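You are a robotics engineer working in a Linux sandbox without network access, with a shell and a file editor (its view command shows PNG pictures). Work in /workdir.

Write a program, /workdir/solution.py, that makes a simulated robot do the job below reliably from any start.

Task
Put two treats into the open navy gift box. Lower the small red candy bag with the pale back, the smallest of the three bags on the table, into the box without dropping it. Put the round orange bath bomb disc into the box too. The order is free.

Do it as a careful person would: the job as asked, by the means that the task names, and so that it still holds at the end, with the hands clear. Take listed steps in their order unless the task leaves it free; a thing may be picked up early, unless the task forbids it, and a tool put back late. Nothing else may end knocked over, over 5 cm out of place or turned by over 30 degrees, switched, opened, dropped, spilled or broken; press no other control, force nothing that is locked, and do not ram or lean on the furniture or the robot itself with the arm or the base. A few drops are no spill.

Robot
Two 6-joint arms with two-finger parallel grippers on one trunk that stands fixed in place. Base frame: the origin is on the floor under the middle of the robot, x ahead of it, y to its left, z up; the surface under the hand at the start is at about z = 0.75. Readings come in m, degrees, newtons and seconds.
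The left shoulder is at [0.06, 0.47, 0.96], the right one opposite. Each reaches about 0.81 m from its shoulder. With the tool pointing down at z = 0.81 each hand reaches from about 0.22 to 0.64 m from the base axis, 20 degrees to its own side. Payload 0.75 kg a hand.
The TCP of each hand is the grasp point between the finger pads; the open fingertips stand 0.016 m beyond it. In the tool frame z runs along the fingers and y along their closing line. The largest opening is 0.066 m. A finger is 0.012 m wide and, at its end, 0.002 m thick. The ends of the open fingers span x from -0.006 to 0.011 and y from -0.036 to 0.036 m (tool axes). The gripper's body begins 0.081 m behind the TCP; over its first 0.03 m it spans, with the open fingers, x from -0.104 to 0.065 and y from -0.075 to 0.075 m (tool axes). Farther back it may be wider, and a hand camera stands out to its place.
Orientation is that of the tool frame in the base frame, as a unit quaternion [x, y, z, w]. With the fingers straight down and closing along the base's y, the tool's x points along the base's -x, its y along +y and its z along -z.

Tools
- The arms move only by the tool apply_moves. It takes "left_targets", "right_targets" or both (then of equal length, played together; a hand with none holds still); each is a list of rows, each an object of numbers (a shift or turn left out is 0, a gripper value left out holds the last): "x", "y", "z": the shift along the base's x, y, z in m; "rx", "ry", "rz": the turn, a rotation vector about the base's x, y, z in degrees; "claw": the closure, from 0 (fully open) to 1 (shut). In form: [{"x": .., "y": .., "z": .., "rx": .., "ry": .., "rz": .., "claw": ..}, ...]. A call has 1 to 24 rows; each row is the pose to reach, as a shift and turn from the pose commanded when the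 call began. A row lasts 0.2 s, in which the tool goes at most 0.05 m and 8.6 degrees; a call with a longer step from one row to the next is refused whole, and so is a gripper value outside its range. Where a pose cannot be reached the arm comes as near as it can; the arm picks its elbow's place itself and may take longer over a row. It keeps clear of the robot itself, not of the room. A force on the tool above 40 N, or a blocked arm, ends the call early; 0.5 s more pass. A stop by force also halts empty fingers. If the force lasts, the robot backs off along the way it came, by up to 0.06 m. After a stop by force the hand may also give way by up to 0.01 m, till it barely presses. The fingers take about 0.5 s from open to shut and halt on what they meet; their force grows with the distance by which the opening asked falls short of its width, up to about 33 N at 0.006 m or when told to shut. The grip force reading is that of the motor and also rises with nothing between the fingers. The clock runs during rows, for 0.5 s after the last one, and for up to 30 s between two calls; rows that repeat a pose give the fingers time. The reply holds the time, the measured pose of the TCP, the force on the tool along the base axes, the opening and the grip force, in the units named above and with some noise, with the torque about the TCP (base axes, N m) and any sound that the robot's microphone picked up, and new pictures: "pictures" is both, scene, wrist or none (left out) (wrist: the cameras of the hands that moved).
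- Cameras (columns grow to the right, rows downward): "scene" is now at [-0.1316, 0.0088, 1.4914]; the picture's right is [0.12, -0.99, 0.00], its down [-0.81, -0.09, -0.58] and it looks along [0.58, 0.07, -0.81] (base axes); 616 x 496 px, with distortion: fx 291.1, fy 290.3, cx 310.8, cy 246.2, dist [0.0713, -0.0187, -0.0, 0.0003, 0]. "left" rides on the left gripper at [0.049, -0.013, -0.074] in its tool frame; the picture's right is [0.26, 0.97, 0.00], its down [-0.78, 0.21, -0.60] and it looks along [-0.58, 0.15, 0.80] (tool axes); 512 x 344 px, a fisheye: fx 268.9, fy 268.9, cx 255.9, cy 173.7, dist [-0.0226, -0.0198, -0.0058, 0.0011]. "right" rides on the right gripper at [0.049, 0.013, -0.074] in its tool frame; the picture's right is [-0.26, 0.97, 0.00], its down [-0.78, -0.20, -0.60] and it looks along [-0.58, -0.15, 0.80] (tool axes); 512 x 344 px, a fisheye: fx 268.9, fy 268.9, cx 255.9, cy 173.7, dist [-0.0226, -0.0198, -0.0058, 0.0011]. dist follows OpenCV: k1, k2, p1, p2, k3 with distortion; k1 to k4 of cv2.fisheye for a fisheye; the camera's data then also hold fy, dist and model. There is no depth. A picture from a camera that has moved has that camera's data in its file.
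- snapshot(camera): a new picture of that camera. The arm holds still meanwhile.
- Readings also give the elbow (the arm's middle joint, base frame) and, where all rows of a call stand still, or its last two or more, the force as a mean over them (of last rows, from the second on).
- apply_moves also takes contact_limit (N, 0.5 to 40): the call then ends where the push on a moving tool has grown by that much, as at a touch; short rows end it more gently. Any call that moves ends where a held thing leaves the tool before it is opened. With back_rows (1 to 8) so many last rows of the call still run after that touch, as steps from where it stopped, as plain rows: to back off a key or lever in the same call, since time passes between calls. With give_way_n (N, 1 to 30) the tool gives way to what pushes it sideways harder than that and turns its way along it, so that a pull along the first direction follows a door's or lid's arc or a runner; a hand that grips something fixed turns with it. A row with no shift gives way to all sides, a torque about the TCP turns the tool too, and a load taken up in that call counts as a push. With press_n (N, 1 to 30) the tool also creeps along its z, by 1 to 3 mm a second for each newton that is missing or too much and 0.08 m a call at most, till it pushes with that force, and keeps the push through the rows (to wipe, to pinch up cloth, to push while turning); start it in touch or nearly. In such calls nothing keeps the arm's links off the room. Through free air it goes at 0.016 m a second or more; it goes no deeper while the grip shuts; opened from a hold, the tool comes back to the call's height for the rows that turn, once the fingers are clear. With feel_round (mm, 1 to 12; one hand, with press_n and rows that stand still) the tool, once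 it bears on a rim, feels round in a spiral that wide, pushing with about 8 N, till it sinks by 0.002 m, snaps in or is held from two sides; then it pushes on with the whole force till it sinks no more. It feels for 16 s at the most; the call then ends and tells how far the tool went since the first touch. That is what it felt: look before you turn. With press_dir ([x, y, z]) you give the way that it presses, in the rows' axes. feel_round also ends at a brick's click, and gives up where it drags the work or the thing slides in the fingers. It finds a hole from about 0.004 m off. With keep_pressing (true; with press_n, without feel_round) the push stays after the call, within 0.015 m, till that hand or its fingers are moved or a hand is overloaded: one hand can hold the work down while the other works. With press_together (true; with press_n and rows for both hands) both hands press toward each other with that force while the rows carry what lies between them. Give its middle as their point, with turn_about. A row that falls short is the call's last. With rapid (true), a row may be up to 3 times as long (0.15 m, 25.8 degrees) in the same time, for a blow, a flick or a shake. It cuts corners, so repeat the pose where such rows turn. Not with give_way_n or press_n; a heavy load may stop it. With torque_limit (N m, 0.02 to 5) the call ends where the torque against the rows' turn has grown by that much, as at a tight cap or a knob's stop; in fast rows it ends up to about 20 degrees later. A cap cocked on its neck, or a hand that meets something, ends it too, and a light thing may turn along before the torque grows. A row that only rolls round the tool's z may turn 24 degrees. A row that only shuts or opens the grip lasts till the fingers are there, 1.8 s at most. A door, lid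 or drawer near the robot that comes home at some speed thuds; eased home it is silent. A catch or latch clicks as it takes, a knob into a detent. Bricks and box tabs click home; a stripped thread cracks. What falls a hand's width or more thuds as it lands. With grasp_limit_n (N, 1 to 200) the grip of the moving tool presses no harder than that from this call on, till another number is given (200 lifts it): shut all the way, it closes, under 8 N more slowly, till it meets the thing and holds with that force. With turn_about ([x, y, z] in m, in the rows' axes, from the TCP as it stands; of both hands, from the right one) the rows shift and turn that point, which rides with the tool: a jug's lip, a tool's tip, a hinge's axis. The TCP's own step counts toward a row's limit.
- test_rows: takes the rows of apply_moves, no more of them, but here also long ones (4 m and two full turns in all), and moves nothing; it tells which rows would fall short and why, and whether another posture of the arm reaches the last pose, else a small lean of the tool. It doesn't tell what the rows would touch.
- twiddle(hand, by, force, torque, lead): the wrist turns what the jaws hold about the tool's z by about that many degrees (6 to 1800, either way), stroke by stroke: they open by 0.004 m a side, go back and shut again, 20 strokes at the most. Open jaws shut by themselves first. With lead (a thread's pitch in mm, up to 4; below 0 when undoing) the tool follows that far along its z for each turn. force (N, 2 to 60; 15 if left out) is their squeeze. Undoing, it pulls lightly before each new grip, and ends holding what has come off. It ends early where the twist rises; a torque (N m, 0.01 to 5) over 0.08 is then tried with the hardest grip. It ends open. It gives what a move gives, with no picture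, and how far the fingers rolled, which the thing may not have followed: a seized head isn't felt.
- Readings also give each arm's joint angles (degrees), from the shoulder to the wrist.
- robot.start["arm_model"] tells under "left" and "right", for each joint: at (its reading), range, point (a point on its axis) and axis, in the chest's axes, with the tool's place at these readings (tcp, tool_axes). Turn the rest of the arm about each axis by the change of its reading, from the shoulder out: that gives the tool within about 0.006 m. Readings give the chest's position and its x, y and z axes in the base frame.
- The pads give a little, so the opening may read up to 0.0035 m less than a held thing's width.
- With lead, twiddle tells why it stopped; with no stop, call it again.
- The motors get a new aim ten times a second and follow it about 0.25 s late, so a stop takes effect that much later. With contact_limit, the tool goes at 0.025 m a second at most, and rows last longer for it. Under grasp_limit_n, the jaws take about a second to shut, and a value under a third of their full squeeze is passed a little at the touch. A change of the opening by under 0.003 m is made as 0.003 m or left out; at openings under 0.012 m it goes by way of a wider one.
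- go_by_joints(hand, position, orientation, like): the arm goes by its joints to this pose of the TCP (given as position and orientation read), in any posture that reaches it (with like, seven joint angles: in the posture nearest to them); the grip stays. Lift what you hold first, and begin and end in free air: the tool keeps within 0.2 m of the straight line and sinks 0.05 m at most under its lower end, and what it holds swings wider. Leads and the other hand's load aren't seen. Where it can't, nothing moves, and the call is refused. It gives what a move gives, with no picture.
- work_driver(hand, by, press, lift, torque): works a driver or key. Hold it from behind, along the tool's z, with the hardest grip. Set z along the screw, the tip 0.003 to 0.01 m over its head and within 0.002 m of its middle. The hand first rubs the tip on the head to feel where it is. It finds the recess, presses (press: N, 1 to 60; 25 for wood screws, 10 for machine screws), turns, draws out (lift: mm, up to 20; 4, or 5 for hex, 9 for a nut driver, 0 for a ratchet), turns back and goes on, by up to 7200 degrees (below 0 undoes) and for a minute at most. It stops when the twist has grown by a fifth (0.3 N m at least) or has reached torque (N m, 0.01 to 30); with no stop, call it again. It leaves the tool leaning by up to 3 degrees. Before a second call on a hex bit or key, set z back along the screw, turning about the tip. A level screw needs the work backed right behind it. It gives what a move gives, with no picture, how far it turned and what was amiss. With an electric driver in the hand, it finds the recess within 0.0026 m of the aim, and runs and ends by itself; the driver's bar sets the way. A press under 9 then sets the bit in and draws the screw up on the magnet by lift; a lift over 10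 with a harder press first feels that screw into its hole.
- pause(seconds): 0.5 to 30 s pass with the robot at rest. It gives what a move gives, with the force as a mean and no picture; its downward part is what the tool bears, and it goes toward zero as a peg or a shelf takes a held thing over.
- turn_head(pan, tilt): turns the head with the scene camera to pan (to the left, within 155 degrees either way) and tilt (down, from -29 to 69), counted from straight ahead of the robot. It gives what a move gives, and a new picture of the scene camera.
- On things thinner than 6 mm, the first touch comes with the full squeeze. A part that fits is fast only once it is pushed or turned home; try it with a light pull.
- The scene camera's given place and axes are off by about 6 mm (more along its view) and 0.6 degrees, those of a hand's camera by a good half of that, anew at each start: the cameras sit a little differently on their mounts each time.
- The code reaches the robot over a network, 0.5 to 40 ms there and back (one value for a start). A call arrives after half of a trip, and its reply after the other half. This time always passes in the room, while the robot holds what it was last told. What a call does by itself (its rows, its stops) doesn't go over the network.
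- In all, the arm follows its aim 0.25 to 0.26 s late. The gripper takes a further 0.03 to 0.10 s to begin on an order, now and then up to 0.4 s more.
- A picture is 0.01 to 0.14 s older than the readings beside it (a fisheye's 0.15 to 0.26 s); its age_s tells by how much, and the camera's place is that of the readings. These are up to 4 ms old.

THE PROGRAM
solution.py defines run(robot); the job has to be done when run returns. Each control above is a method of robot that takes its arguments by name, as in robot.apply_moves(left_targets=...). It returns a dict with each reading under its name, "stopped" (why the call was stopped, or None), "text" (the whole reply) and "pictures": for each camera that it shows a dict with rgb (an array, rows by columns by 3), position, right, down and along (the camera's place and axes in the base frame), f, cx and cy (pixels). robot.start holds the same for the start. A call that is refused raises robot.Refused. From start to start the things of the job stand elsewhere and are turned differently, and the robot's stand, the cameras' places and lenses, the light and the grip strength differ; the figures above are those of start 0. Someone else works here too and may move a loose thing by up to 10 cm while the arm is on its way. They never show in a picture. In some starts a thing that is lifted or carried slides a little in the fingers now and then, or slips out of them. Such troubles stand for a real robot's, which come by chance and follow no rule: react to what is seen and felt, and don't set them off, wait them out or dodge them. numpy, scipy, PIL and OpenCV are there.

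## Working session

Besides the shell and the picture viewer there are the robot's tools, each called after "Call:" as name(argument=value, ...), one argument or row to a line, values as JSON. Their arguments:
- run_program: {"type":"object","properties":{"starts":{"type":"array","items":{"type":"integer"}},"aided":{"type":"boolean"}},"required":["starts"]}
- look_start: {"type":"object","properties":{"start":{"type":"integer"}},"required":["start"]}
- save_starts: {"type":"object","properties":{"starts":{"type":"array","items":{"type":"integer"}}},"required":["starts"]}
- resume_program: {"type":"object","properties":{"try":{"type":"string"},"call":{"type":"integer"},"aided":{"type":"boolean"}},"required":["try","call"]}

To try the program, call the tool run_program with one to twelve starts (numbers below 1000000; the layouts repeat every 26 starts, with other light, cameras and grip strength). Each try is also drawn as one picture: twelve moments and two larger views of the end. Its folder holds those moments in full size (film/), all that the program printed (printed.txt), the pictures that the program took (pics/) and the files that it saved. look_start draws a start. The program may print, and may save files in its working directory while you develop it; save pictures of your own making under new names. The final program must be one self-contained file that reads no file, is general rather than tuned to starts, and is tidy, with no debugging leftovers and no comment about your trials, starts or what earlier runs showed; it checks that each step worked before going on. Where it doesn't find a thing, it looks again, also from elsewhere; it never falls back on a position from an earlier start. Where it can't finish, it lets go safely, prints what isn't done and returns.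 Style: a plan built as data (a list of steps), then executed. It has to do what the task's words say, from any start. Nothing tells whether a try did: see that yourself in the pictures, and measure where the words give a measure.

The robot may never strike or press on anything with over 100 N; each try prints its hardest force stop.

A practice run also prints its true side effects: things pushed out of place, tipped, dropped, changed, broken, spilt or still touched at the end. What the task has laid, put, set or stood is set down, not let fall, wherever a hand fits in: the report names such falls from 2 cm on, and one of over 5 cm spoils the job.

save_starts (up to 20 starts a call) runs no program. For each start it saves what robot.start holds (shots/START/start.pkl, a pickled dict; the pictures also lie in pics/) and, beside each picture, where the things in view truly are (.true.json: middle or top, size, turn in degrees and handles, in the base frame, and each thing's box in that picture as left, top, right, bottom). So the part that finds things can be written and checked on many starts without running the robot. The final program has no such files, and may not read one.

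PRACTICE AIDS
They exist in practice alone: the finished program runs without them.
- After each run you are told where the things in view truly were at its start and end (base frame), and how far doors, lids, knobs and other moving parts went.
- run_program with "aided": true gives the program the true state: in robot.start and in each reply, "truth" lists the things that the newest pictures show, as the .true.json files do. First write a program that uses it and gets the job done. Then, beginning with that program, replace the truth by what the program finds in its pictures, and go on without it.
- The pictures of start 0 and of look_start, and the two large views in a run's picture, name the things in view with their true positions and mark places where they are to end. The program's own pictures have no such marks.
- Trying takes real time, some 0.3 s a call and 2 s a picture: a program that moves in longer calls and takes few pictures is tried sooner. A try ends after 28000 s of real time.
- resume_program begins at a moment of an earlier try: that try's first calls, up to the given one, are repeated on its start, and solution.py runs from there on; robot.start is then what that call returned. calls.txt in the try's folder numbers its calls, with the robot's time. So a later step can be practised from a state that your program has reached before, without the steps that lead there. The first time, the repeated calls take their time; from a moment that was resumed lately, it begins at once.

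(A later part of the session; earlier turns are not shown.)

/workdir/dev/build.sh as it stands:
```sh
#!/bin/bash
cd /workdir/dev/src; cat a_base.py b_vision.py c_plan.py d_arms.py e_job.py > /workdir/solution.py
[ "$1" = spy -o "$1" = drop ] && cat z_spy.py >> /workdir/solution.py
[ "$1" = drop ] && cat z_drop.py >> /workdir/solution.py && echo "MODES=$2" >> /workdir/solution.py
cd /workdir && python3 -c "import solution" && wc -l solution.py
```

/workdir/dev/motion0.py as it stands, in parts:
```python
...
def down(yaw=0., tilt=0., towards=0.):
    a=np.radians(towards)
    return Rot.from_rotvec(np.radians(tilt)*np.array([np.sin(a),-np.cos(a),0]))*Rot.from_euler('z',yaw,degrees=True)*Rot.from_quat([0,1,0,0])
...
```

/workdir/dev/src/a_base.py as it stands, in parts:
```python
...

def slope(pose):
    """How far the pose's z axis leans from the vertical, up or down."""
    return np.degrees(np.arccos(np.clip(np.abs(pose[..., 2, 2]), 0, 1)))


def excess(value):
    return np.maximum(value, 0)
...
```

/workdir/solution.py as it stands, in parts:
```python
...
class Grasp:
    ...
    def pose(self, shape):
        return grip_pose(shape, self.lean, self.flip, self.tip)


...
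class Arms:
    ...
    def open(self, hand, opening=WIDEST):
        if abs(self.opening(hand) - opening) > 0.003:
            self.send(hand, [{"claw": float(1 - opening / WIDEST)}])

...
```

```bash
cd /workdir && cat dev/src/c_plan.py dev/src/d_arms.py
```

```text
# ---------------------------------------------------------------- choosing poses
# Costs count roughly in millimetres: of fall, of missing clearance and of overreach.

RELAY_COST = 22
PASSING_GAP = 0.018
CRUISING_LEVEL = 0.96
LEANS = np.arange(-65, 66, 5.0)
NO_LOAD = np.empty((0, 3))


def straight(hand, start, goal, step):
    count = 1 + int(max(np.linalg.norm(place(goal) - place(start)) / step,
                        np.abs(joints_at(hand, goal) - joints_at(hand, start)).max() / 6))
    return within_reach(hand, between(start, goal, np.arange(1, count + 1) / count))


def way_over(hand, start, goal, load):
    """Poses that lead up, over everything on the table and down to the goal, and whether the load stays level.

    The load is given as points in the tool frame."""
    points = np.vstack([gripper_points(hand, WIDEST), load])

    def raised(poses):
        rise = excess(CRUISING_LEVEL - carry(poses, points)[..., 2].min(-1))
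        return within_reach(hand, shift(z=rise) @ poses, EASY_REACH)

    top, far_top = raised(start), raised(goal)
    up, down = straight(hand, start, top, 0.025), straight(hand, far_top, goal, 0.02)
    first, last = joints_at(hand, top), joints_at(hand, far_top)
    count = 2 + int(max(np.abs(last - first) / [3, 4, 6, 7, 7, 7]))
    change = far_top @ inverse(top)
    twist = np.degrees(np.arctan2(change[1, 0] - change[0, 1], change[0, 0] + change[1, 1]))
    for angle in (twist, twist - 360 * np.sign(twist)):
        shares = np.linspace(0, 1, max(count, int(abs(angle) / 6)))
        level = turn(z=shares * angle) @ between(top, turn(z=-angle) @ far_top, shares)
        level[:, :3, 3] = place(between(top, far_top, shares))
        way = np.concatenate([up, raised(level), down])
        angles = joints_at(hand, way)
        in_range = np.all((JOINT_LOW - 10 < angles) & (angles < JOINT_HIGH + 10))
        if in_range and np.abs(np.diff(angles, axis=0)).max() < 40:
            return way, True
    return np.concatenate([up, raised(tool_at(hand, np.linspace(first, last, count))), down]), False


def strain(hand, tool):
    angles = joints_at(hand, tool)
    reach = 1000 * np.linalg.norm(wrist(hand, tool), axis=-1)
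    return (2 * excess(np.maximum(JOINT_LOW - angles, angles - JOINT_HIGH)).sum(-1)
            + 0.25 * excess(reach - 1000 * EASY_REACH) + 4 * excess(reach - 1000 * LONGEST_REACH))


def gaps(thing, pose, points, upward=2):
    """Distances from carried points to a thing. Room above the box's rim counts so many times over."""
    x, y, z = np.moveaxis(carry((inverse(thing.pose) @ pose).astype("f4"), points.astype("f4")), -1, 0)
    half_x, half_y, top = thing.shape.body.max(0).tolist()
    beside = np.maximum(np.abs(x) - half_x, np.abs(y) - half_y)
    if thing.shape is BOX:
        return np.sqrt((beside + BOX_WALL / 2) ** 2 + (upward * excess(z - top)) ** 2) - BOX_WALL / 2
    return np.maximum(beside, z - top)


def crowding(distances):
    """The cost of coming this near; distances are by candidate, pose and point."""
    nearest = 1000 * distances.min((1, 2))
    return (0.45 * excess(25 - nearest) + 2 * excess(10 - nearest) + 8 * excess(6 - nearest)
            + 300 * excess(0.006 - distances).sum((1, 2)))


def grip_pose(shape, lean, flip=0, tip=0):
    """The tool in the frame of the thing that it grips."""
    return turn(z=flip) @ turn(x=tip) @ turn(y=lean) @ DOWN @ shift(z=-shape.depth)


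def standoff(shape):
    return shape.outline[:, 2].max() + 0.036 - shape.depth


@dataclass
class Grasp:
    lean: float
    flip: float
    tip: float
    opening: float
    cost: float

    def pose(self, shape):
        return grip_pose(shape, self.lean, self.flip, self.tip)


def grasps(scene, hand, treat, leans, later=None):
    """For each lean, the best way to come at the treat, near to a later pose of the tool if one is given."""
    shape, best = treat.shape, {}
    flips, tips, narrowings = (0, 180), (0, -8, 8, -16, 16, -24, 24), (0, 0.3, 0.55)
    if shape is FLAT_DISC:
        flips, tips, narrowings = range(0, 360, 30), (0,), (0,)
    lean, flip, tip = (a.ravel() for a in np.meshgrid(leans, flips, tips))
    way = (treat.pose @ grip_pose(shape, lean, flip, tip))[:, None] @ shift(z=np.linspace(0, -standoff(shape), 3))
    base = strain(hand, way).max(1) + 0.5 * np.abs(tip) + 0.12 * np.abs(lean) + 100 * (np.abs(lean) > shape.most_lean)
    for old in scene.tried:
        base += 25 * (distance(old, way[:, 0]) < 0.04) * ramp(np.linalg.norm(way[:, 0] - old, axis=(1, 2)), 0.8, 0.2)
    if later is not None:
        base += 0.03 * np.abs(joints_at(hand, way[:, 0]) - joints_at(hand, later)).sum(-1)
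    for narrowed in narrowings:
        opening = WIDEST - narrowed * (WIDEST - shape.thickness)
        costs = base + 12 * narrowed + scene.crowding(way, gripper_points(hand, opening), but=treat)
        for row in zip(lean, flip, tip, [opening] * len(costs), costs):
            if row[0] not in best or row[-1] < best[row[0]].cost:
                best[row[0]] = Grasp(*row)
    return [best[key] for key in leans]


def overlooks(hand, treat, grasp):
    """Poses of the tool in the treat's frame, well above it, from which the hand's camera shows all of it.

    The bag is seen from one side, which tells where its middle is, and then edge on."""
    def above(lean, tip):
        return grip_pose(treat.shape, lean, grasp.flip, tip) @ shift(z=-standoff(treat.shape) - 0.045)

    if treat.shape is not BAG:
        return [above(grasp.lean, grasp.tip)]
    sides = above(max(grasp.lean, 18), np.array([-24, 24]))
    tools = treat.pose @ sides
    easier = np.argmin(strain(hand, tools) + 0.05 * np.abs(joints_at(hand, tools)[:, 3]))
    return [sides[easier], above(max(grasp.lean, 10), grasp.tip)]


def let_go_opening(shape):
    return min(WIDEST, shape.thickness + 0.013)


def way_in(shape, outward, yaw, tilt_x, tilt_y, u, v, fall, swing, back, shares):
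    """Poses of a treat in the box's frame, from where it is let go (share 0) to above the rim (share 1).

    On the way up it leans by swing and comes nearer to the shoulder by back."""
    shares = np.asarray(shares, float)
    cos, sin = np.cos(np.radians(outward)), np.sin(np.radians(outward))
    yaw, tilt_x, tilt_y, u, v, fall, swing, back = (
        np.asarray(a)[..., None] for a in (yaw, tilt_x, tilt_y, u, v, fall, swing, back))
    attitude = turn(shares * swing * sin, -shares * swing * cos) @ turn(tilt_x, tilt_y) @ turn(z=yaw)
    foot = 0 if shape.most_tilt > 45 else shape.height
    attitude = attitude @ shift(z=foot)
    lowest = carry(attitude, shape.body)[..., 2].min(-1)
    level = (1 - shares) * (BOX_WALL + fall) + shares * (BOX_HEIGHT + PASSING_GAP)
    return shift(u - shares * back * cos, v - shares * back * sin, level - lowest) @ attitude


@dataclass
class Insertion:
    hand: str
    lean: float
    yaw: float
    outward: float
    settings: np.ndarray
    cost: float

    @property
    def fall(self):
        return self.settings[5]

    def poses(self, shape, shares):
        return way_in(shape, self.outward, *self.settings, shares)


def insertions(scene, hand, shape, grasp_costs=None, grip=None, like=None):
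    """Good ways into the box, the best first: for a given grip, or each with its best lean by the grasp costs."""
    box, gripper = scene.box, gripper_points(hand, let_go_opening(shape))
    treat = scene.treats.get(shape.name)
    outward = bearing(hand, place(box.pose)) - heading(box.pose)
    shares = np.array([0, 0.07, 0.15, 0.25, 0.36, 0.5, 0.65, 0.82, 1])

    lying = [place(inverse(box.pose) @ other.pose)[1] for other in scene.others(treat) if scene.holds(other)]

    def band_gap(across):
        """The least room that is left across the box, to the long walls and to what lies inside."""
        low, high = across.min(1), across.max(1)
        return np.min([BOX_HALF[1] + low, BOX_HALF[1] - high]
                      + [np.maximum(low - middle, middle - high) - 0.015 for middle in lying], 0)

    def cost(lean, *settings):
        _, tilt_x, tilt_y, _, _, fall, swing, back = settings
        inside = way_in(shape, outward, *settings, shares)
        way = box.pose @ inside
        tools = way @ (grip_pose(shape, lean)[:, None] if grip is None else grip)
        total = 300 * fall + 1200 * excess(fall - 0.008) + strain(hand, tools[:, ::4]).max(1)
        total += scene.crowding(tools, gripper, but=treat, upward=4) + crowding(gaps(box, way, shape.body) - shape.sway)
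        total += sum(0.6 * crowding(gaps(other, way, shape.body)) for other in scene.others(treat))
        total += 2000 * excess(np.abs(carry(inside[:, 0], shape.body)[..., :2]) - BOX_HALF).max((1, 2))
        total += (3 * np.hypot(tilt_x, tilt_y) + 6 * np.abs(swing)) / max(shape.most_tilt, 15) + 30 * np.abs(back)
        if shape is BAG:
            total += 400 * excess(0.03 - band_gap(carry(inside[:, 0], shape.body)[..., 1]))
        else:
            across = carry(inside[:, 0], shape.body)[..., 1]
            total += 300 * excess(0.012 - np.maximum(across.min(1), -across.max(1)))
            total += 12 * excess(np.abs(inside[:, 0, 2, 1]) - 0.15)
        return total if grasp_costs is None else total + np.interp(lean, LEANS, grasp_costs)

    lean, tilt = shape.most_lean * (grip is None), shape.most_tilt
    if shape is BAG:
        yaws, spread, along, fall, back = (0, 180), 35, 0.02, 0, 0.03
    else:
        yaws, spread, along, fall, back = (0, 90, 180, 270), 60, 0.06, 0.06, 0.08
    found = []
    for yaw in yaws if like is None else [like.yaw]:
        best, best_cost = search(cost, [-lean, yaw - spread, -tilt, -tilt, -along, -0.055, 0, -5, -0.01],
                                 [lean, yaw + spread, tilt, tilt, along, 0.055, fall, 22, back],
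                                 seeds=800, rounds=100, start=None if like is None else np.r_[0, like.settings])
        found.append(Insertion(hand, 5 * round(best[0] / 5), yaw, outward, best[1:], best_cost))
    return sorted(found, key=lambda way: way.cost)


def lookout(view, hand, box, near, load=NO_LOAD):
    """A pose close to the given one from which the hand's camera, as it sees in this view, shows the box's rim best."""
    ends = carry(box.pose, MOUTH.outline)
    rim = np.linspace(ends, np.roll(ends, -1, 0), 12, axis=1)
    outward = rim.mean(1) - ends.mean(0)
    outward /= np.linalg.norm(outward, axis=1, keepdims=True)
    telling = outward[:, :2] ** 2 * (outward[:, :1] < 0.7)
    points = np.vstack([gripper_points(hand, WIDEST)[::4], load])
    clear = cv2.erode(view.shown, np.ones((25, 25), "u1"), borderValue=0)

    def poses(x, y, z, tilt):
        return shift(x, y, z) @ near @ turn(y=tilt)

    def cost(*change):
        tools = poses(*change)
        seen = sample(clear, view.project(carry(view.tool @ inverse(tools), rim.reshape(-1, 3))))
        known = np.sqrt(seen.reshape(len(tools), 4, -1).mean(-1) @ telling).sum(-1)
        return (strain(hand, tools) - 60 * known + 150 * distance(near, tools) + 0.2 * np.abs(change[-1])
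                + 3000 * excess(CRUISING_LEVEL - carry(tools, points)[..., 2].min(-1)))

    return poses(*search(cost, [-0.12, -0.12, 0, -30], [0.12, 0.12, 0.18, 30])[0])


def resting_spot(scene, treat, giver, grip, way_on):
    """A free place on the table where one hand can set the treat down and a hand can take it up."""
    shape = treat.shape
    backs = shift(z=np.array([0, -standoff(shape)]))
    grippers = {hand: gripper_points(hand, WIDEST) for hand in SIDE}

    def effort(hand, tools):
        way = tools[:, None] @ backs
        return strain(hand, way).max(1) + scene.crowding(way, grippers[hand], but=treat)

    def cost(x, y, yaw):
        pose = resting(shape, x, y, yaw)
        taking = np.minimum(*(effort(way_on.hand, pose @ grip_pose(shape, way_on.lean, flip)) for flip in (0, 180)))
        room = 1000 * scene.room(carry(pose, shape.body)).min(1)
        return effort(giver, pose @ grip) + taking + 0.1 * excess(90 - room) + 2 * excess(25 - room)

    best, best_cost = search(cost, [0.2, -0.3, -180], [0.6, 0.3, 180])
    return resting(shape, *best), best_cost


@dataclass
class Route:
    """One hand's part: take the treat and either put it in, or set it down for the way that follows."""
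    hand: str
    grasp: Grasp
    way: Insertion
    direct: bool
    cost: float


def best_route(scene, treat, may_set_down):
    shape, routes, easiest = treat.shape, [], {}
    for hand in SIDE:
        options = grasps(scene, hand, treat, LEANS)
        easiest[hand] = min(options, key=lambda grasp: grasp.cost)
        if easiest[hand].cost > 150:
            continue
        for way in insertions(scene, hand, shape, [grasp.cost for grasp in options]):
            grip = grip_pose(shape, way.lean)
            entry = scene.box.pose @ way.poses(shape, [1])[0] @ grip
            grasp, = grasps(scene, hand, treat, [way.lean], later=entry)
            _, level = way_over(hand, treat.pose @ grasp.pose(shape), entry, carry(inverse(grip), shape.body))
            routes.append(Route(hand, grasp, way, True, way.cost + (0 if level else 60 * (shape is BAG))))
    if not routes:
        raise Trouble(f"no hand reaches the {shape.name}")
    giver = min(SIDE, key=lambda hand: easiest[hand].cost)
    grasp = easiest[giver]
    if may_set_down and min(route.cost for route in routes) > RELAY_COST + grasp.cost + 5:
        for taker in SIDE:
            way = insertions(scene, taker, shape, 0.12 * np.abs(LEANS))[0]
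            _, spot_cost = resting_spot(scene, treat, giver, grip_pose(shape, grasp.lean), way)
            routes.append(Route(giver, grasp, way, False, RELAY_COST + grasp.cost + spot_cost + way.cost))
    return min(routes, key=lambda route: route.cost)


# ---------------------------------------------------------------- moving

FRICTION_LAG = np.array([0.25, 1.0, 0.55, 0.25, 0.25, 0.25])


class Arms:
    """Moves the arms, leading each joint by the angle that its friction holds it back."""

    def __init__(self, robot):
        self.robot = robot
        self.readings = dict(robot.start)
        self.lag = {hand: np.zeros(6) for hand in SIDE}
        self.trail = {hand: [] for hand in SIDE}

    def note(self, reply):
        self.readings.update(reply)
        return reply

    def tool(self, hand):
        pose = shift(*self.readings[hand + "_position"])
        pose[:3, :3] = Rotation.from_quat(self.readings[hand + "_orientation"]).as_matrix()
        return pose

    def opening(self, hand):
        return self.readings[hand + "_grip_width"]

    def lift_force(self, hand):
        return self.readings[hand + "_contact_force"][2]

    def touch_point(self, hand):
        """Where the tool is held up from below: the level way there from the TCP."""
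        torque = self.readings[hand + "_ft_torque"]
        return np.array([-torque[1], torque[0], 0]) / max(self.lift_force(hand), 1)

    def touches(self, hand):
        return self.lift_force(hand) > 16 or np.linalg.norm(self.readings[hand + "_ft_torque"]) > 0.8

    def send(self, hand, rows, **options):
        """Gives why the call was stopped, or None."""
        return self.note(self.robot.apply_moves(**{hand + "_targets": rows}, **options))["stopped"]

    def follow(self, hand, poses):
        """Runs through poses that lie close together.

        Near full stretch the joints' friction alone can read as 40 N, so the arm goes on after a few such stops."""
        waiting, stops = list(joints_at(hand, np.array(poses))), 0
        while waiting:
            first = aim = joints_at(hand, self.tool(hand))
            lag, rows, due = self.lag[hand], [], list(waiting)
            origin = last = tool_at(hand, first + lag)
            while waiting and len(rows) < 19:
                lag, aim = np.clip(lag + 3 * (waiting[0] - aim), -FRICTION_LAG, FRICTION_LAG), waiting.pop(0)
                pose = tool_at(hand, aim + lag)
                count = 1 + int(max(distance(last, pose) / 0.048,
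                                    np.linalg.norm(turn_between(last, pose)) / 8.3))
                for row in between(last, pose, np.arange(1, count + 1) / count):
                    numbers = np.r_[place(row) - place(origin), turn_between(origin, row)]
                    rows.append(dict(zip(("x", "y", "z", "rx", "ry", "rz"), numbers.tolist())))
                last = pose
            self.lag[hand] = lag
            stopped = self.send(hand, rows)
            reached = joints_at(hand, self.tool(hand))
            if stopped:
                stops, self.lag[hand] = stops + 1, np.zeros(6)
                stretched = np.linalg.norm(wrist(hand, self.tool(hand))) > EASY_REACH
                if stops > 3 or not stretched or self.touches(hand) or "passed its limit" not in stopped:
                    raise Trouble(f"the {hand} arm was {stopped}")
                waiting = due[np.abs(np.array(due[:len(due) - len(waiting)]) - reached).sum(-1).argmin():]
                continue
            slack = np.where(np.abs(reached - first) > 0.25, np.sign(reached - first) * FRICTION_LAG,
                             np.clip(lag + aim - reached, -FRICTION_LAG, FRICTION_LAG))
            self.lag[hand] = np.where(np.abs(lag) < FRICTION_LAG, slack, lag)

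    def line(self, hand, goal, step=0.02):
        self.follow(hand, straight(hand, self.tool(hand), goal, step))

    def advance(self, hand, goal):
        """A short move into a narrow place, which retreat can take back."""
        self.trail[hand].append(self.tool(hand))
        self.line(hand, goal, 0.012)

    def retreat(self, hand):
        while self.trail[hand]:
            self.line(hand, self.trail[hand].pop(), 0.012)

    def feel_down(self, hand, depth):
        rows = [{"z": -depth * share} for share in np.linspace(0.05, 1, 20).tolist()]
        self.send(hand, rows, contact_limit=25)

    def travel(self, hand, goal, load=NO_LOAD):
        self.follow(hand, way_over(hand, self.tool(hand), goal, load)[0])

    def park(self, hand):
        """Takes the hand out of the scene camera's view of the table."""
        goal = shift(0.28, 0.5 * SIDE[hand], 1.1) @ DOWN
        if distance(self.tool(hand), goal) > 0.04:
            self.travel(hand, goal)

    def open(self, hand, opening=WIDEST):
        if abs(self.opening(hand) - opening) > 0.003:
            self.send(hand, [{"claw": float(1 - opening / WIDEST)}])

    def shut(self, hand, force):
        self.send(hand, [{"claw": 1.0}], grasp_limit_n=force)


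class Eyes:
    """Takes pictures and masks the robot out of them."""
    HEAD_POSES = [(0, 40), (-25, 30), (25, 50)]

    def __init__(self, robot, arms):
        self.robot, self.arms = robot, arms

    def gripper(self, hand, margin):
        parts = gripper_parts(hand, self.arms.opening(hand))
        return [carry(self.arms.tool(hand), widened(part, margin)) for part in parts]

    def arm(self, hand):
        elbow = np.array(self.arms.readings[hand + "_elbow"])
        return self.gripper(hand, 0.008) + [limb(shoulder(hand), elbow, 0.05),
                                            limb(elbow, shoulder(hand) + wrist(hand, self.arms.tool(hand)), 0.05)]

    def scene(self, head=None):
        if head is None:
            reply = self.robot.snapshot(camera="scene")
        else:
            reply = self.arms.note(self.robot.turn_head(pan=head[0], tilt=head[1]))
        return View(reply["pictures"]["scene"], self.arm("left") + self.arm("right"))

    def hand(self, hand):
        picture = self.robot.snapshot(camera=hand)["pictures"][hand]
        return View(picture, self.gripper(hand, 0.0005)[:3], self.arms.tool(hand))

    def elsewhere(self):
        """Further views of the table: with the head turned, then from each hand."""
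        views = [self.scene(head) for head in self.HEAD_POSES[1:]]
        self.scene(self.HEAD_POSES[0])
        yield from views
        for hand, side in SIDE.items():
            views = []
            for x, y, yaw in ((0.34, 0.3, 0), (0.4, 0.2, -45), (0.34, 0.05, -20)):
                self.arms.travel(hand, shift(x, y * side, 1.1) @ turn(z=yaw * side) @ DOWN)
                views.append(self.hand(hand))
            self.arms.park(hand)
            yield from views
```

```bash
cd /workdir && cat dev/src/e_job.py; cat dev/src/z_spy.py
```

```text
# ---------------------------------------------------------------- the job

SHAPES = {DISC.name: (DISC, FLAT_DISC), BAG.name: (BAG,)}
GRIP_FORCE = {DISC.name: 20, BAG.name: 28}
CLEAR_SIGHT = {BOX.name: 0.65, BAG.name: 0.68, DISC.name: 0.92}
# How far off a treat may be in x, y, z and yaw: at a hand's first look, and at the later ones.
LOOK_SPREADS = {BAG: ([0.018, 0.018, 0.005, 5], [0.003, 0.012, 0.005, 5]),
                DISC: ([0.014, 0.014, 0.005, 10], [0.01, 0.01, 0.005, 10]),
                FLAT_DISC: ([0.014, 0.014, 0.001, 1], [0.01, 0.01, 0.001, 1])}
MOST_SETBACKS = 6
TOUCH_FORCE = 11


@dataclass
class Load:
    """A treat in a hand; the grip is the tool in the treat's frame."""
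    hand: str
    treat: Thing
    grip: np.ndarray
    way: Insertion
    failed_entries: int = 0

    def points(self):
        return carry(inverse(self.grip), self.treat.shape.body)


class Job:
    def __init__(self, robot):
        self.robot, self.arms = robot, Arms(robot)
        self.eyes = Eyes(robot, self.arms)
        self.scene = self.load = None
        self.current = BOX.name         # the thing that setbacks are counted against
        self.box_seen = None            # the box's pose as the scene camera last saw it
        self.delivered = {}             # treats known to be in the box, with their poses in its frame
        self.lost = set()               # treats that left the hand for an unknown place
        self.doubted = []               # things that a closer look did not bear out
        self.tried = []                 # poses in which a hand has gone for a treat
        self.setbacks, self.set_downs = Counter(), Counter()

    # ------------------------------------------------------------ planning

    def next_plan(self):
        """The steps that bring the next treat on, each an action and its arguments; none if nothing is left to try."""
        setbacks = self.setbacks[self.current]
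        if self.load and setbacks > MOST_SETBACKS + 1:
            return [(self.lower_on_the_spot,), (self.let_go,)]
        if self.load:
            given_up = self.load.failed_entries > 1 or setbacks >= MOST_SETBACKS
            return self.set_down_steps() if given_up else self.put_in_steps(self.load.hand)
        if self.setbacks[BOX.name] >= MOST_SETBACKS // 2:
            return []
        self.survey()
        for name in SHAPES:
            if name in self.delivered or name not in self.scene.treats or self.setbacks[name] >= MOST_SETBACKS:
                continue
            self.current, treat = name, self.scene.treats[name]
            route = best_route(self.scene, treat, may_set_down=self.set_downs[name] == 0)
            self.tried.append(treat.pose @ route.grasp.pose(treat.shape))
            take = [(self.approach, route.hand, treat, route.grasp),
                    (self.grip, route.hand, treat, route.grasp, route.way),
                    (self.lift,)]
            return take + (self.put_in_steps(route.hand) if route.direct else self.set_down_steps())
        return []

    def put_in_steps(self, hand):
        """The disc is checked at once. The bag, and a disc that does not show, are checked by the next survey."""
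        check = [(self.seek_disc_in_box, hand)] if self.current == DISC.name else []
        return [(self.line_up,), (self.lower_into_box,), (self.let_go,)] + check

    def set_down_steps(self):
        return [(self.lower_onto_table,), (self.let_go,)]

    # ------------------------------------------------------------ looking

    def find(self, shapes, view, known=()):
        """The thing on the table that looks most like one of the shapes, from more views if this one is not clear.

        A lost treat may have left the table, so a sight of it has to be clearer."""
        clear, sights = CLEAR_SIGHT[shapes[0].name], []
        least = clear * (0.92 if shapes[0].name in self.lost else 0.78)
        for source in chain([view], self.eyes.elsewhere()):
            source = source.without(*(thing.hull() for thing in known))
            sights += [(fit - self.doubt(thing), thing)
                       for shape in shapes for fit, thing in candidates(source, shape) if fit > least]
            trust, best = max(sights, key=lambda sight: sight[0], default=(0, None))
            if trust > clear:
                break
        return best

    def doubt(self, thing):
        near = 0.4 * np.ptp(thing.shape.outline)
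        return 0.12 * sum(old.shape is thing.shape and distance(old.pose, thing.pose) < near for old in self.doubted)

    def survey(self):
        """With the hands out of the way, finds the box and each treat, on the table or in the box."""
        for hand in SIDE:
            self.arms.park(hand)
        view = self.eyes.scene(Eyes.HEAD_POSES[0])
        box = self.find([BOX], view) if self.box_seen is None else Thing(BOX, self.refind_box(view))
        if box is None:
            raise Trouble("the gift box is not to be seen")
        self.box_seen = box.pose
        treats = {name: Thing(thing.shape, box.pose @ thing.pose) for name, thing in self.delivered.items()}
        self.scene = Scene(view, box, treats)
        if BAG.name in self.lost:
            self.seek_bag_in_box(view)
        if DISC.name in self.lost:
            self.peer_into_box()
        for name in reversed(SHAPES):
            if name not in self.delivered and self.setbacks[name] < MOST_SETBACKS:
                treat = self.find(SHAPES[name], view, [box, *treats.values()])
                if treat is None:
                    self.setbacks[name] += MOST_SETBACKS // 2
                else:
                    treats[name] = treat
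        self.scene = Scene(view, box, treats, tuple(self.tried))

    def refind_box(self, view):
        """The box's pose in a scene picture, near to where it was."""
        if self.load and self.load.treat.shape is BAG:
            view = view.without(carry(self.arms.tool(self.load.hand) @ inverse(self.load.grip), 1.15 * BAG.outline))
        spot, yaw = place(self.box_seen), [heading(self.box_seen)]
        fit, box = max((fit_resting(view, BOX, spot, reach, yaw) for reach in (0.015, 0.13)), key=lambda pair: pair[0])
        return box.pose if fit > merit(view, BOX, self.box_seen[None])[0] + 0.08 else self.box_seen

    def box_has_moved(self, view):
        pose = self.refind_box(view)
        if distance(self.box_seen, pose) < 0.006 and abs(heading(inverse(self.box_seen) @ pose)) < 4:
            return False
        self.box_seen = pose
        self.scene.move_box(pose)
        return True

    def note_delivery(self, treat):
        name = treat.shape.name
        self.scene.treats[name] = treat
        self.delivered[name] = Thing(treat.shape, inverse(self.scene.box.pose) @ treat.pose)
        self.lost.discard(name)

    def seek_bag_in_box(self, view):
        """The bag is in the box if the scene camera sees the box's dark mouth filled with something bright."""
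        box = self.scene.box
        if view.cover(MOUTH.name, MOUTH, box.pose[None], np.sqrt(np.linspace(0.05, 0.75, 8)))[0] < 0.69:
            self.note_delivery(Thing(BAG, box.pose @ shift(z=BAG.height)))

    def seek_disc_in_box(self, hand):
        """Looks for the disc on the box's floor with the camera of a hand that is over the box."""
        box, view = self.scene.box, self.eyes.hand(hand)
        view = view.within(carry(box.pose, MOUTH.outline))
        fits = [fit_resting(view, shape, place(box.pose), 0.07) for shape in SHAPES[DISC.name]]
        fit, disc = max(fits, key=lambda pair: pair[0])
        if fit > 0.55:
            self.note_delivery(disc)

    def peer_into_box(self):
        x, y, _ = spot = place(self.scene.box.pose)
        hand = "left" if y > 0 else "right"
        above = shift(x, y, 1.04) @ turn(z=bearing(hand, spot)) @ turn(y=5) @ DOWN @ shift(0.03)
        self.arms.travel(hand, within_reach(hand, above))
        self.seek_disc_in_box(hand)
        self.arms.park(hand)

    # ------------------------------------------------------------ taking

    def approach(self, hand, treat, grasp):
        """Looks at the whole treat from above, then hovers before it until two looks agree on where it is."""
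        shape, surveyed = treat.shape, Thing(treat.shape, treat.pose)
        above, ready = overlooks(hand, treat, grasp), grasp.pose(shape) @ shift(z=-standoff(shape))
        self.arms.open(hand, grasp.opening)
        for look, station in enumerate(above + 4 * [ready]):
            goal, hovers = within_reach(hand, treat.pose @ station), look + 1 - len(above)
            if look == 0 or np.linalg.norm(turn_between(self.arms.tool(hand), goal)) > 15:
                self.arms.travel(hand, goal)
            else:
                self.arms.line(hand, goal)
            view = self.eyes.hand(hand)
            expected = Thing(shape, resting(shape, *place(treat.pose)[:2], heading(treat.pose)))
            fit = adjust(view, expected, place(view.tool), [*LOOK_SPREADS[shape][look > 0], 2.5, 2.5])
            if not looks_right(view, shape, fit, whole=hovers < 1):
                self.doubted.append(surveyed)
                raise Trouble(f"the {shape.name} is not where it was seen")
            change, treat.pose = distance(treat.pose, fit.pose), fit.pose
            if hovers > 0 and change < 0.008 + 0.002 * hovers + shape.sway / 2:
                return
        raise Trouble(f"the {shape.name} does not keep still")

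    def grip(self, hand, treat, grasp, way):
        shape = treat.shape
        for back in (0.03, 0.018, 0.008, 0):
            if self.arms.touches(hand):
                raise Trouble(f"the hand touched something on its way to the {shape.name}")
            self.arms.advance(hand, treat.pose @ grasp.pose(shape) @ shift(z=-back))
        self.arms.shut(hand, GRIP_FORCE[shape.name])
        if not -0.008 < self.arms.opening(hand) - shape.thickness < 0.009:
            raise Trouble(f"the fingers missed the {shape.name}")
        tool = self.arms.tool(hand)
        held = tool @ inverse(grip_pose(shape, grasp.lean))
        x, _, z = carry(inverse(held), np.array([[*place(treat.pose)[:2], TABLE + shape.height]]))[0]
        self.load = Load(hand, treat, inverse(held @ shift(x, 0, z)) @ tool, way)
        self.arms.trail[hand].clear()
        self.lost.discard(shape.name)

    def lift(self):
        hand = self.load.hand
        self.arms.line(hand, shift(z=0.02) @ self.arms.tool(hand) @ shift(z=-0.015), 0.01)
        self.check_hold()

    def holding(self):
        return self.arms.opening(self.load.hand) > 0.3 * self.load.treat.shape.thickness

    def check_hold(self):
        if not self.holding():
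            raise Trouble(f"the {self.current} slipped out of the fingers")

    def carry_to(self, goal):
        self.arms.travel(self.load.hand, goal, self.load.points())
        self.check_hold()

    # ------------------------------------------------------------ placing

    def held(self):
        return Thing(self.load.treat.shape, self.arms.tool(self.load.hand) @ inverse(self.load.grip))

    def measure_disc(self, view):
        """Corrects the grip by how the held disc shows in the hand's picture."""
        self.accept_grip(adjust(view, self.held(), place(view.tool), [0.005, 0.0015, 0.005, 1, 1, 0.1]))

    def measure_bag(self, view):
        """Corrects the grip by how the held bag shows in the scene's picture.

        The bag can swing and slide between the fingers, but stays in their plane."""
        tool, grip = self.arms.tool(self.load.hand), self.load.grip
        in_plane = shift(grip[0, 3], 0, grip[2, 3]) @ turn(y=np.degrees(np.arctan2(grip[0, 2], grip[2, 2])))
        walls = carry(self.box_seen, BOX.outline)
        front = np.argsort(walls[:4, 0])[:2]
        others = [place(other.pose) + corners(0.03, 0.03, -0.02, 0.03) for other in self.scene.others(self.load.treat)]
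        self.accept_grip(adjust(view.without(walls[np.r_[front, front + 4]], *others),
                                Thing(BAG, tool @ inverse(in_plane)), place(tool),
                                [0.022, 0.013, 0.005, 4, 3, 12], ((3.0, 6.0), (0.8, 2.0))))

    def accept_grip(self, fit):
        if fit.contrast < 0.17:
            self.load.failed_entries += 1
            raise Trouble(f"the {self.current} cannot be made out in the hand")
        self.load.grip = inverse(fit.leaning) @ self.arms.tool(self.load.hand)

    def measure_box(self, view, spread):
        """Corrects the box's place by the hand's picture, so that it agrees with the hand's own readings."""
        fit = adjust(view.without(self.held().hull()), self.scene.box, place(view.tool),
                     [spread, spread, 0.003, 2, 2.5, 2.5])
        if fit.contrast > 0.15:
            self.scene.move_box(moved(fit.pose, [0, 0, TABLE - place(fit.pose)[2]]))

    def on_way(self, share):
        """The tool's pose on the way into the box: 1 is above the rim, 0 where the treat is let go."""
        return self.scene.box.pose @ self.load.way.poses(self.load.treat.shape, [share])[0] @ self.load.grip

    def renew_way(self):
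        load = self.load
        load.way = insertions(self.scene, load.hand, load.treat.shape, grip=load.grip, like=load.way)[0]

    def line_up(self):
        """Brings the treat over the box, and corrects until the pictures show it where the way in begins."""
        load, hand = self.load, self.load.hand
        planned_cost, arrived = load.way.cost, False
        self.renew_way()
        for attempt in range(12):
            if not arrived:
                if load.way.cost > planned_cost + 60 and self.set_downs[self.current] < 2:
                    load.failed_entries = 2
                    raise Trouble(f"this grip on the {self.current} no longer suits the box")
                self.carry_to(self.lookout())
            view = self.eyes.scene()
            if self.box_has_moved(view):
                self.renew_way()
                arrived = False
                continue
            if load.treat.shape is BAG:
                self.measure_bag(view)
            else:
                view = self.eyes.hand(hand)
                self.measure_disc(view)
                self.measure_box(view, 0.004 if arrived else 0.013)
            goal, tool = self.on_way(1), self.arms.tool(hand)
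            off = np.linalg.norm(carry(goal, load.points()) - carry(tool, load.points()), axis=-1).max()
            if arrived and off < 0.011 + 0.001 * attempt:
                return
            self.renew_way()
            self.arms.line(hand, self.on_way(1))
            self.check_hold()
            arrived = True
        raise Trouble(f"the {self.current} cannot be lined up with the box")

    def lookout(self):
        hand, entry = self.load.hand, self.on_way(1)
        if self.load.treat.shape is BAG:
            return within_reach(hand, shift(z=0.03) @ entry)
        view = self.eyes.hand(hand).without(self.held().hull())
        return lookout(view, hand, self.scene.box, entry, self.load.points())

    def descend(self):
        """Goes down the way in, and a little farther, until something is felt.

        Gives the treat's height over the box's floor."""
        hand = self.load.hand
        way = [(self.arms.advance, self.on_way(share)) for share in (0.88, 0.75, 0.55, 0.35, 0.2, 0.1, 0.03)]
        way += [(self.arms.line, shift(z=-depth) @ self.on_way(0))
                for depth in np.arange(0, self.load.way.fall + 0.01, 0.004)]
        for move, pose in way:
            move(hand, pose)
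            self.check_hold()
            if self.arms.lift_force(hand) > TOUCH_FORCE:
                break
        return self.held().hull()[:, 2].min() - TABLE - BOX_WALL

    def lower_into_box(self):
        """Sets the treat on the box's floor. Where the hand lands on the rim, it tries again a little to the side."""
        load, hand = self.load, self.load.hand
        load.failed_entries += 1
        for allowed in (0.016, 0.022, 0.032):
            if self.descend() < (0.028 if load.treat.shape is BAG else max(allowed, load.way.fall + 0.01)):
                return
            touch = self.arms.touch_point(hand)
            if load.treat.shape is BAG or np.linalg.norm(touch) < 0.03:
                break
            self.arms.retreat(hand)
            self.scene.move_box(moved(self.scene.box.pose, -0.009 * touch / np.linalg.norm(touch)))
            self.arms.line(hand, self.on_way(1))
        raise Trouble(f"the {self.current} met something on its way into the box")

    def lower_onto_table(self):
        load, hand = self.load, self.load.hand
        spot, _ = resting_spot(self.scene, load.treat, hand, load.grip, load.way)
        self.carry_to(shift(z=0.04) @ spot @ load.grip)
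        if load.treat.shape is not BAG:
            self.measure_disc(self.eyes.hand(hand))
        self.arms.trail[hand] = [spot @ load.grip @ shift(z=-standoff(load.treat.shape))]
        for height in (0.02, 0.006, -0.004):
            self.arms.line(hand, shift(z=height) @ spot @ load.grip, 0.01)
        self.set_downs[self.current] += 1

    def lower_on_the_spot(self):
        """The last resort: straight down until the treat rests on something."""
        hand = self.load.hand
        self.arms.trail[hand] = [self.arms.tool(hand)]
        self.arms.feel_down(hand, self.held().hull()[:, 2].min() - TABLE)

    def let_go(self):
        hand, treat = self.load.hand, self.load.treat
        treat.pose, self.load = self.held().pose, None
        if self.scene.holds(treat):
            self.lost.add(self.current)
        self.arms.open(hand, 0.035 if treat.shape is BAG else let_go_opening(treat.shape))
        if not self.scene.holds(treat):
            self.arms.open(hand)
        self.arms.retreat(hand)
        self.arms.open(hand)

    # ------------------------------------------------------------ trouble

    def recover(self):
        """Backs out of narrow places, keeping hold of a treat that is still in the hand."""
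        self.setbacks[self.current] += 1
        self.arms.note(self.robot.pause(seconds=1))
        if self.load and not self.holding():
            self.load = None
            self.lost.add(self.current)
        for hand in SIDE:
            empty = self.load is None or self.load.hand != hand
            if empty and self.arms.opening(hand) < WIDEST - 0.003:
                self.arms.open(hand, min(WIDEST, self.arms.opening(hand) + 0.015))
            self.arms.retreat(hand)
            if empty:
                self.arms.open(hand)


def run(robot):
    job, recovering = Job(robot), False
    for _ in range(30):
        try:
            if recovering:
                job.recover()
            recovering = False
            plan = job.next_plan()
            if not plan:
                break
            for action, *arguments in plan:
                action(*arguments)
        except (Trouble, robot.Refused) as trouble:
            print(f"Setback: {trouble}")
            recovering = True
    for name in SHAPES:
        print(f"The {name} is in the box." if name in job.delivered else f"NOT DONE: the {name} is not in the box.")


import pickle, traceback, time, functools
_run = run
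class Spy:
    def __init__(s,robot):
        s.r=robot; s.start=robot.start; s.Refused=robot.Refused; s.log=[('start',robot.start)]; s.tag=''; s.T={}; s.out=open('trace.txt','w'); s.clock=0; s.eat(robot.start); s.job=None
    def eat(s,rep):
        s.clock=rep.get('clock',s.clock)
        for t in rep.get('truth',[]): s.T[t['name']]=t
    def say(s,*a): print(f'{s.clock:5.1f} #{len(s.log)-1}',*a,file=s.out,flush=True)
    def __getattr__(s,n):
        def f(**k):
            rep=getattr(s.r,n)(**k); s.log.append((s.tag,rep)); s.eat(rep)
            if rep.get('stopped'): s.say('STOP',rep['text'][:500])
            return rep
        return f
TRUE={DISC.name:'bath bomb disc',BAG.name:'candy bag',BOX.name:'navy gift box'}
def I(v): return ' '.join(str(int(round(x))) for x in np.ravel(v))
def err(shape,pose):
    t=SPY.T.get(TRUE[shape.name])
    if t is None: return f'at {I(1000*place(pose))}'
    c=carry(pose,np.array([[0,0,{BAG.name:-.05,BOX.name:.0655}.get(shape.name,0)]]))[0]
    return f"at {I(1000*c)} err {I(1000*(c-t['centre']))} yaw {I((heading(pose)-t['yaw']+90)%180-90)} tilt {I(slope(pose))}/{t['tilt']}"
def traced(owner,name,after):
    old=getattr(owner,name) if owner else globals()[name]
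    def new(*a,**k):
        tag=SPY.tag
        if owner is Job: SPY.tag=name; SPY.job=a[0]
        t=time.process_time()
        try: r=old(*a,**k)
        finally: SPY.tag=tag
        m=after(r,*a,**k)
        if m is not None: SPY.say(name,m)
        return r
    if owner: setattr(owner,name,new)
    else: globals()[name]=new
def state(J,hand):
    r=J.arms.readings; o=f"{hand[0]} {I(1000*place(J.arms.tool(hand)))} F {I(r[hand+'_contact_force'])} w {r[hand+'_grip_width']}"
    if J.load: o+=' | held '+err(J.load.treat.shape,J.held().pose)+f" foot {SPY.T.get(TRUE[J.current],{}).get('foot_top_z',[0])[0]}"
    return o
traced(None,'candidates',lambda r,v,sh:f'{sh.name[:5]} {sh.height} '+' ; '.join(f'{m:.2f} {I(1000*place(t.pose)[:2])}' for m,t in sorted(r,key=lambda x:-x[0])[:2]))
traced(None,'adjust',lambda r,v,t,*a:f'{t.shape.name[:5]} c {r.contrast:.2f} d {I(1000*(place(r.pose)-place(t.pose)))} '+err(t.shape,r.leaning if a[1][5]!=2.5 else r.pose)+(f" warm {v.cover('warm',t.shape,r.leaning[None],[.5,.9])[0]:.2f}" if t.shape is not BOX else ''))
traced(None,'best_route',lambda r,s,t,**k:f'{t.shape.name[:5]} {r.hand} direct {r.direct} cost {r.cost:.0f} lean {r.grasp.lean} tip {r.grasp.tip} open {r.grasp.opening:.3f} g {r.grasp.cost:.0f} way {r.way.hand} {r.way.cost:.0f}')
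traced(Job,'survey',lambda r,J:' | '.join(f'{t.shape.name[:5]} '+err(t.shape,t.pose) for t in [J.scene.box,*J.scene.treats.values()]))
traced(Job,'renew_way',lambda r,J:f'cost {J.load.way.cost:.0f} {I(J.load.way.settings[:3])} / {I(1000*J.load.way.settings[3:6])} / {I(J.load.way.settings[6])} {I(1000*J.load.way.settings[7])}')
traced(Job,'box_has_moved',lambda r,J,v:err(BOX,J.box_seen) if r else None)
traced(Job,'seek_disc_in_box',lambda r,J,h:'none' if DISC.name not in J.delivered else err(DISC,J.scene.treats[DISC.name].pose))
traced(Job,'seek_bag_in_box',lambda r,J,v:f'{BAG.name in J.delivered} {v.cover(MOUTH.name, MOUTH, J.scene.box.pose[None], np.sqrt(np.linspace(0.05, 0.75, 8)))[0]:.2f}')
traced(Job,'descend',lambda r,J:f'h {r*1000:.0f} plan {J.load.way.fall*1000:.0f} touch {I(1000*J.arms.touch_point(J.load.hand)[:2])} '+state(J,J.load.hand))
for n in('approach','grip','lift','line_up','lower_onto_table'): traced(Job,n,lambda r,J,*a:state(J,a[0] if a else J.load.hand))
traced(Job,'recover',lambda r,J:'load' if J.load else 'empty')
traced(Arms,'advance',lambda r,A,h,g:f"e {I(1000*(place(A.tool(h))-place(g)))} Fz {A.lift_force(h):.0f} w {A.opening(h)}" if SPY.job.load else None)
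_init=Trouble.__init__
def _trouble(s,*a): _init(s,*a); SPY.say('TROUBLE',*a)
Trouble.__init__=_trouble
def run(robot):
    global SPY
    SPY=Spy(robot)
    try: _run(SPY)
    except Exception as e: print('EXC',repr(e)); SPY.say(traceback.format_exc())
    finally: pickle.dump(SPY.log,open('log.pkl','wb'))
```

```bash
cd /workdir && python3 - <<'E'
p='dev/src/a_base.py'; s=open(p).read()
blk='''def slope(pose):
    """How far the pose's z axis leans from the vertical, up or down."""
    return np.degrees(np.arccos(np.clip(np.abs(pose[..., 2, 2]), 0, 1)))


'''
assert blk in s
open(p,'w').write(s.replace(blk,''))
p='dev/src/z_spy.py'; s=open(p).read()
s=s.replace("_run = run\n","_run = run\n"+blk,1)
open(p,'w').write(s)
E
dev/build.sh && tail -25 solution.py && (python3 -m pyflakes solution.py || true) && python3 - <<'E'
import ast,re,collections
s=open('/workdir/solution.py').read()
t=ast.parse(s)
names=collections.Counter(re.findall(r'[A-Za-z_]\w*',s))
for n in ast.walk(t):
    if isinstance(n,(ast.FunctionDef,ast.ClassDef)) and names[n.name]<2: print('unused',n.name)
for n in t.body:
    if isinstance(n,ast.Assign):
        for x in ast.walk(n.targets[0]):
            if isinstance(x,ast.Name) and names[x.id]<2: print('unused',x.id)
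print(max(map(len,s.splitlines())), 'open(' , re.findall(r'[^.\w]open\(',s), 'truth' in s)
E
cp solution.py dev/solution_clean_v19.py
```

```text
1396 solution.py
            empty = self.load is None or self.load.hand != hand
            if empty and self.arms.opening(hand) < WIDEST - 0.003:
                self.arms.open(hand, min(WIDEST, self.arms.opening(hand) + 0.015))
            self.arms.retreat(hand)
            if empty:
                self.arms.open(hand)


def run(robot):
    job, recovering = Job(robot), False
    for _ in range(30):
        try:
            if recovering:
                job.recover()
            recovering = False
            plan = job.next_plan()
            if not plan:
                break
            for action, *arguments in plan:
                action(*arguments)
        except (Trouble, robot.Refused) as trouble:
            print(f"Setback: {trouble}")
            recovering = True
    for name in SHAPES:
        print(f"The {name} is in the box." if name in job.delivered else f"NOT DONE: the {name} is not in the box.")
unused run
120 open( [' open('] False
python3.13: No module named pyflakes
```

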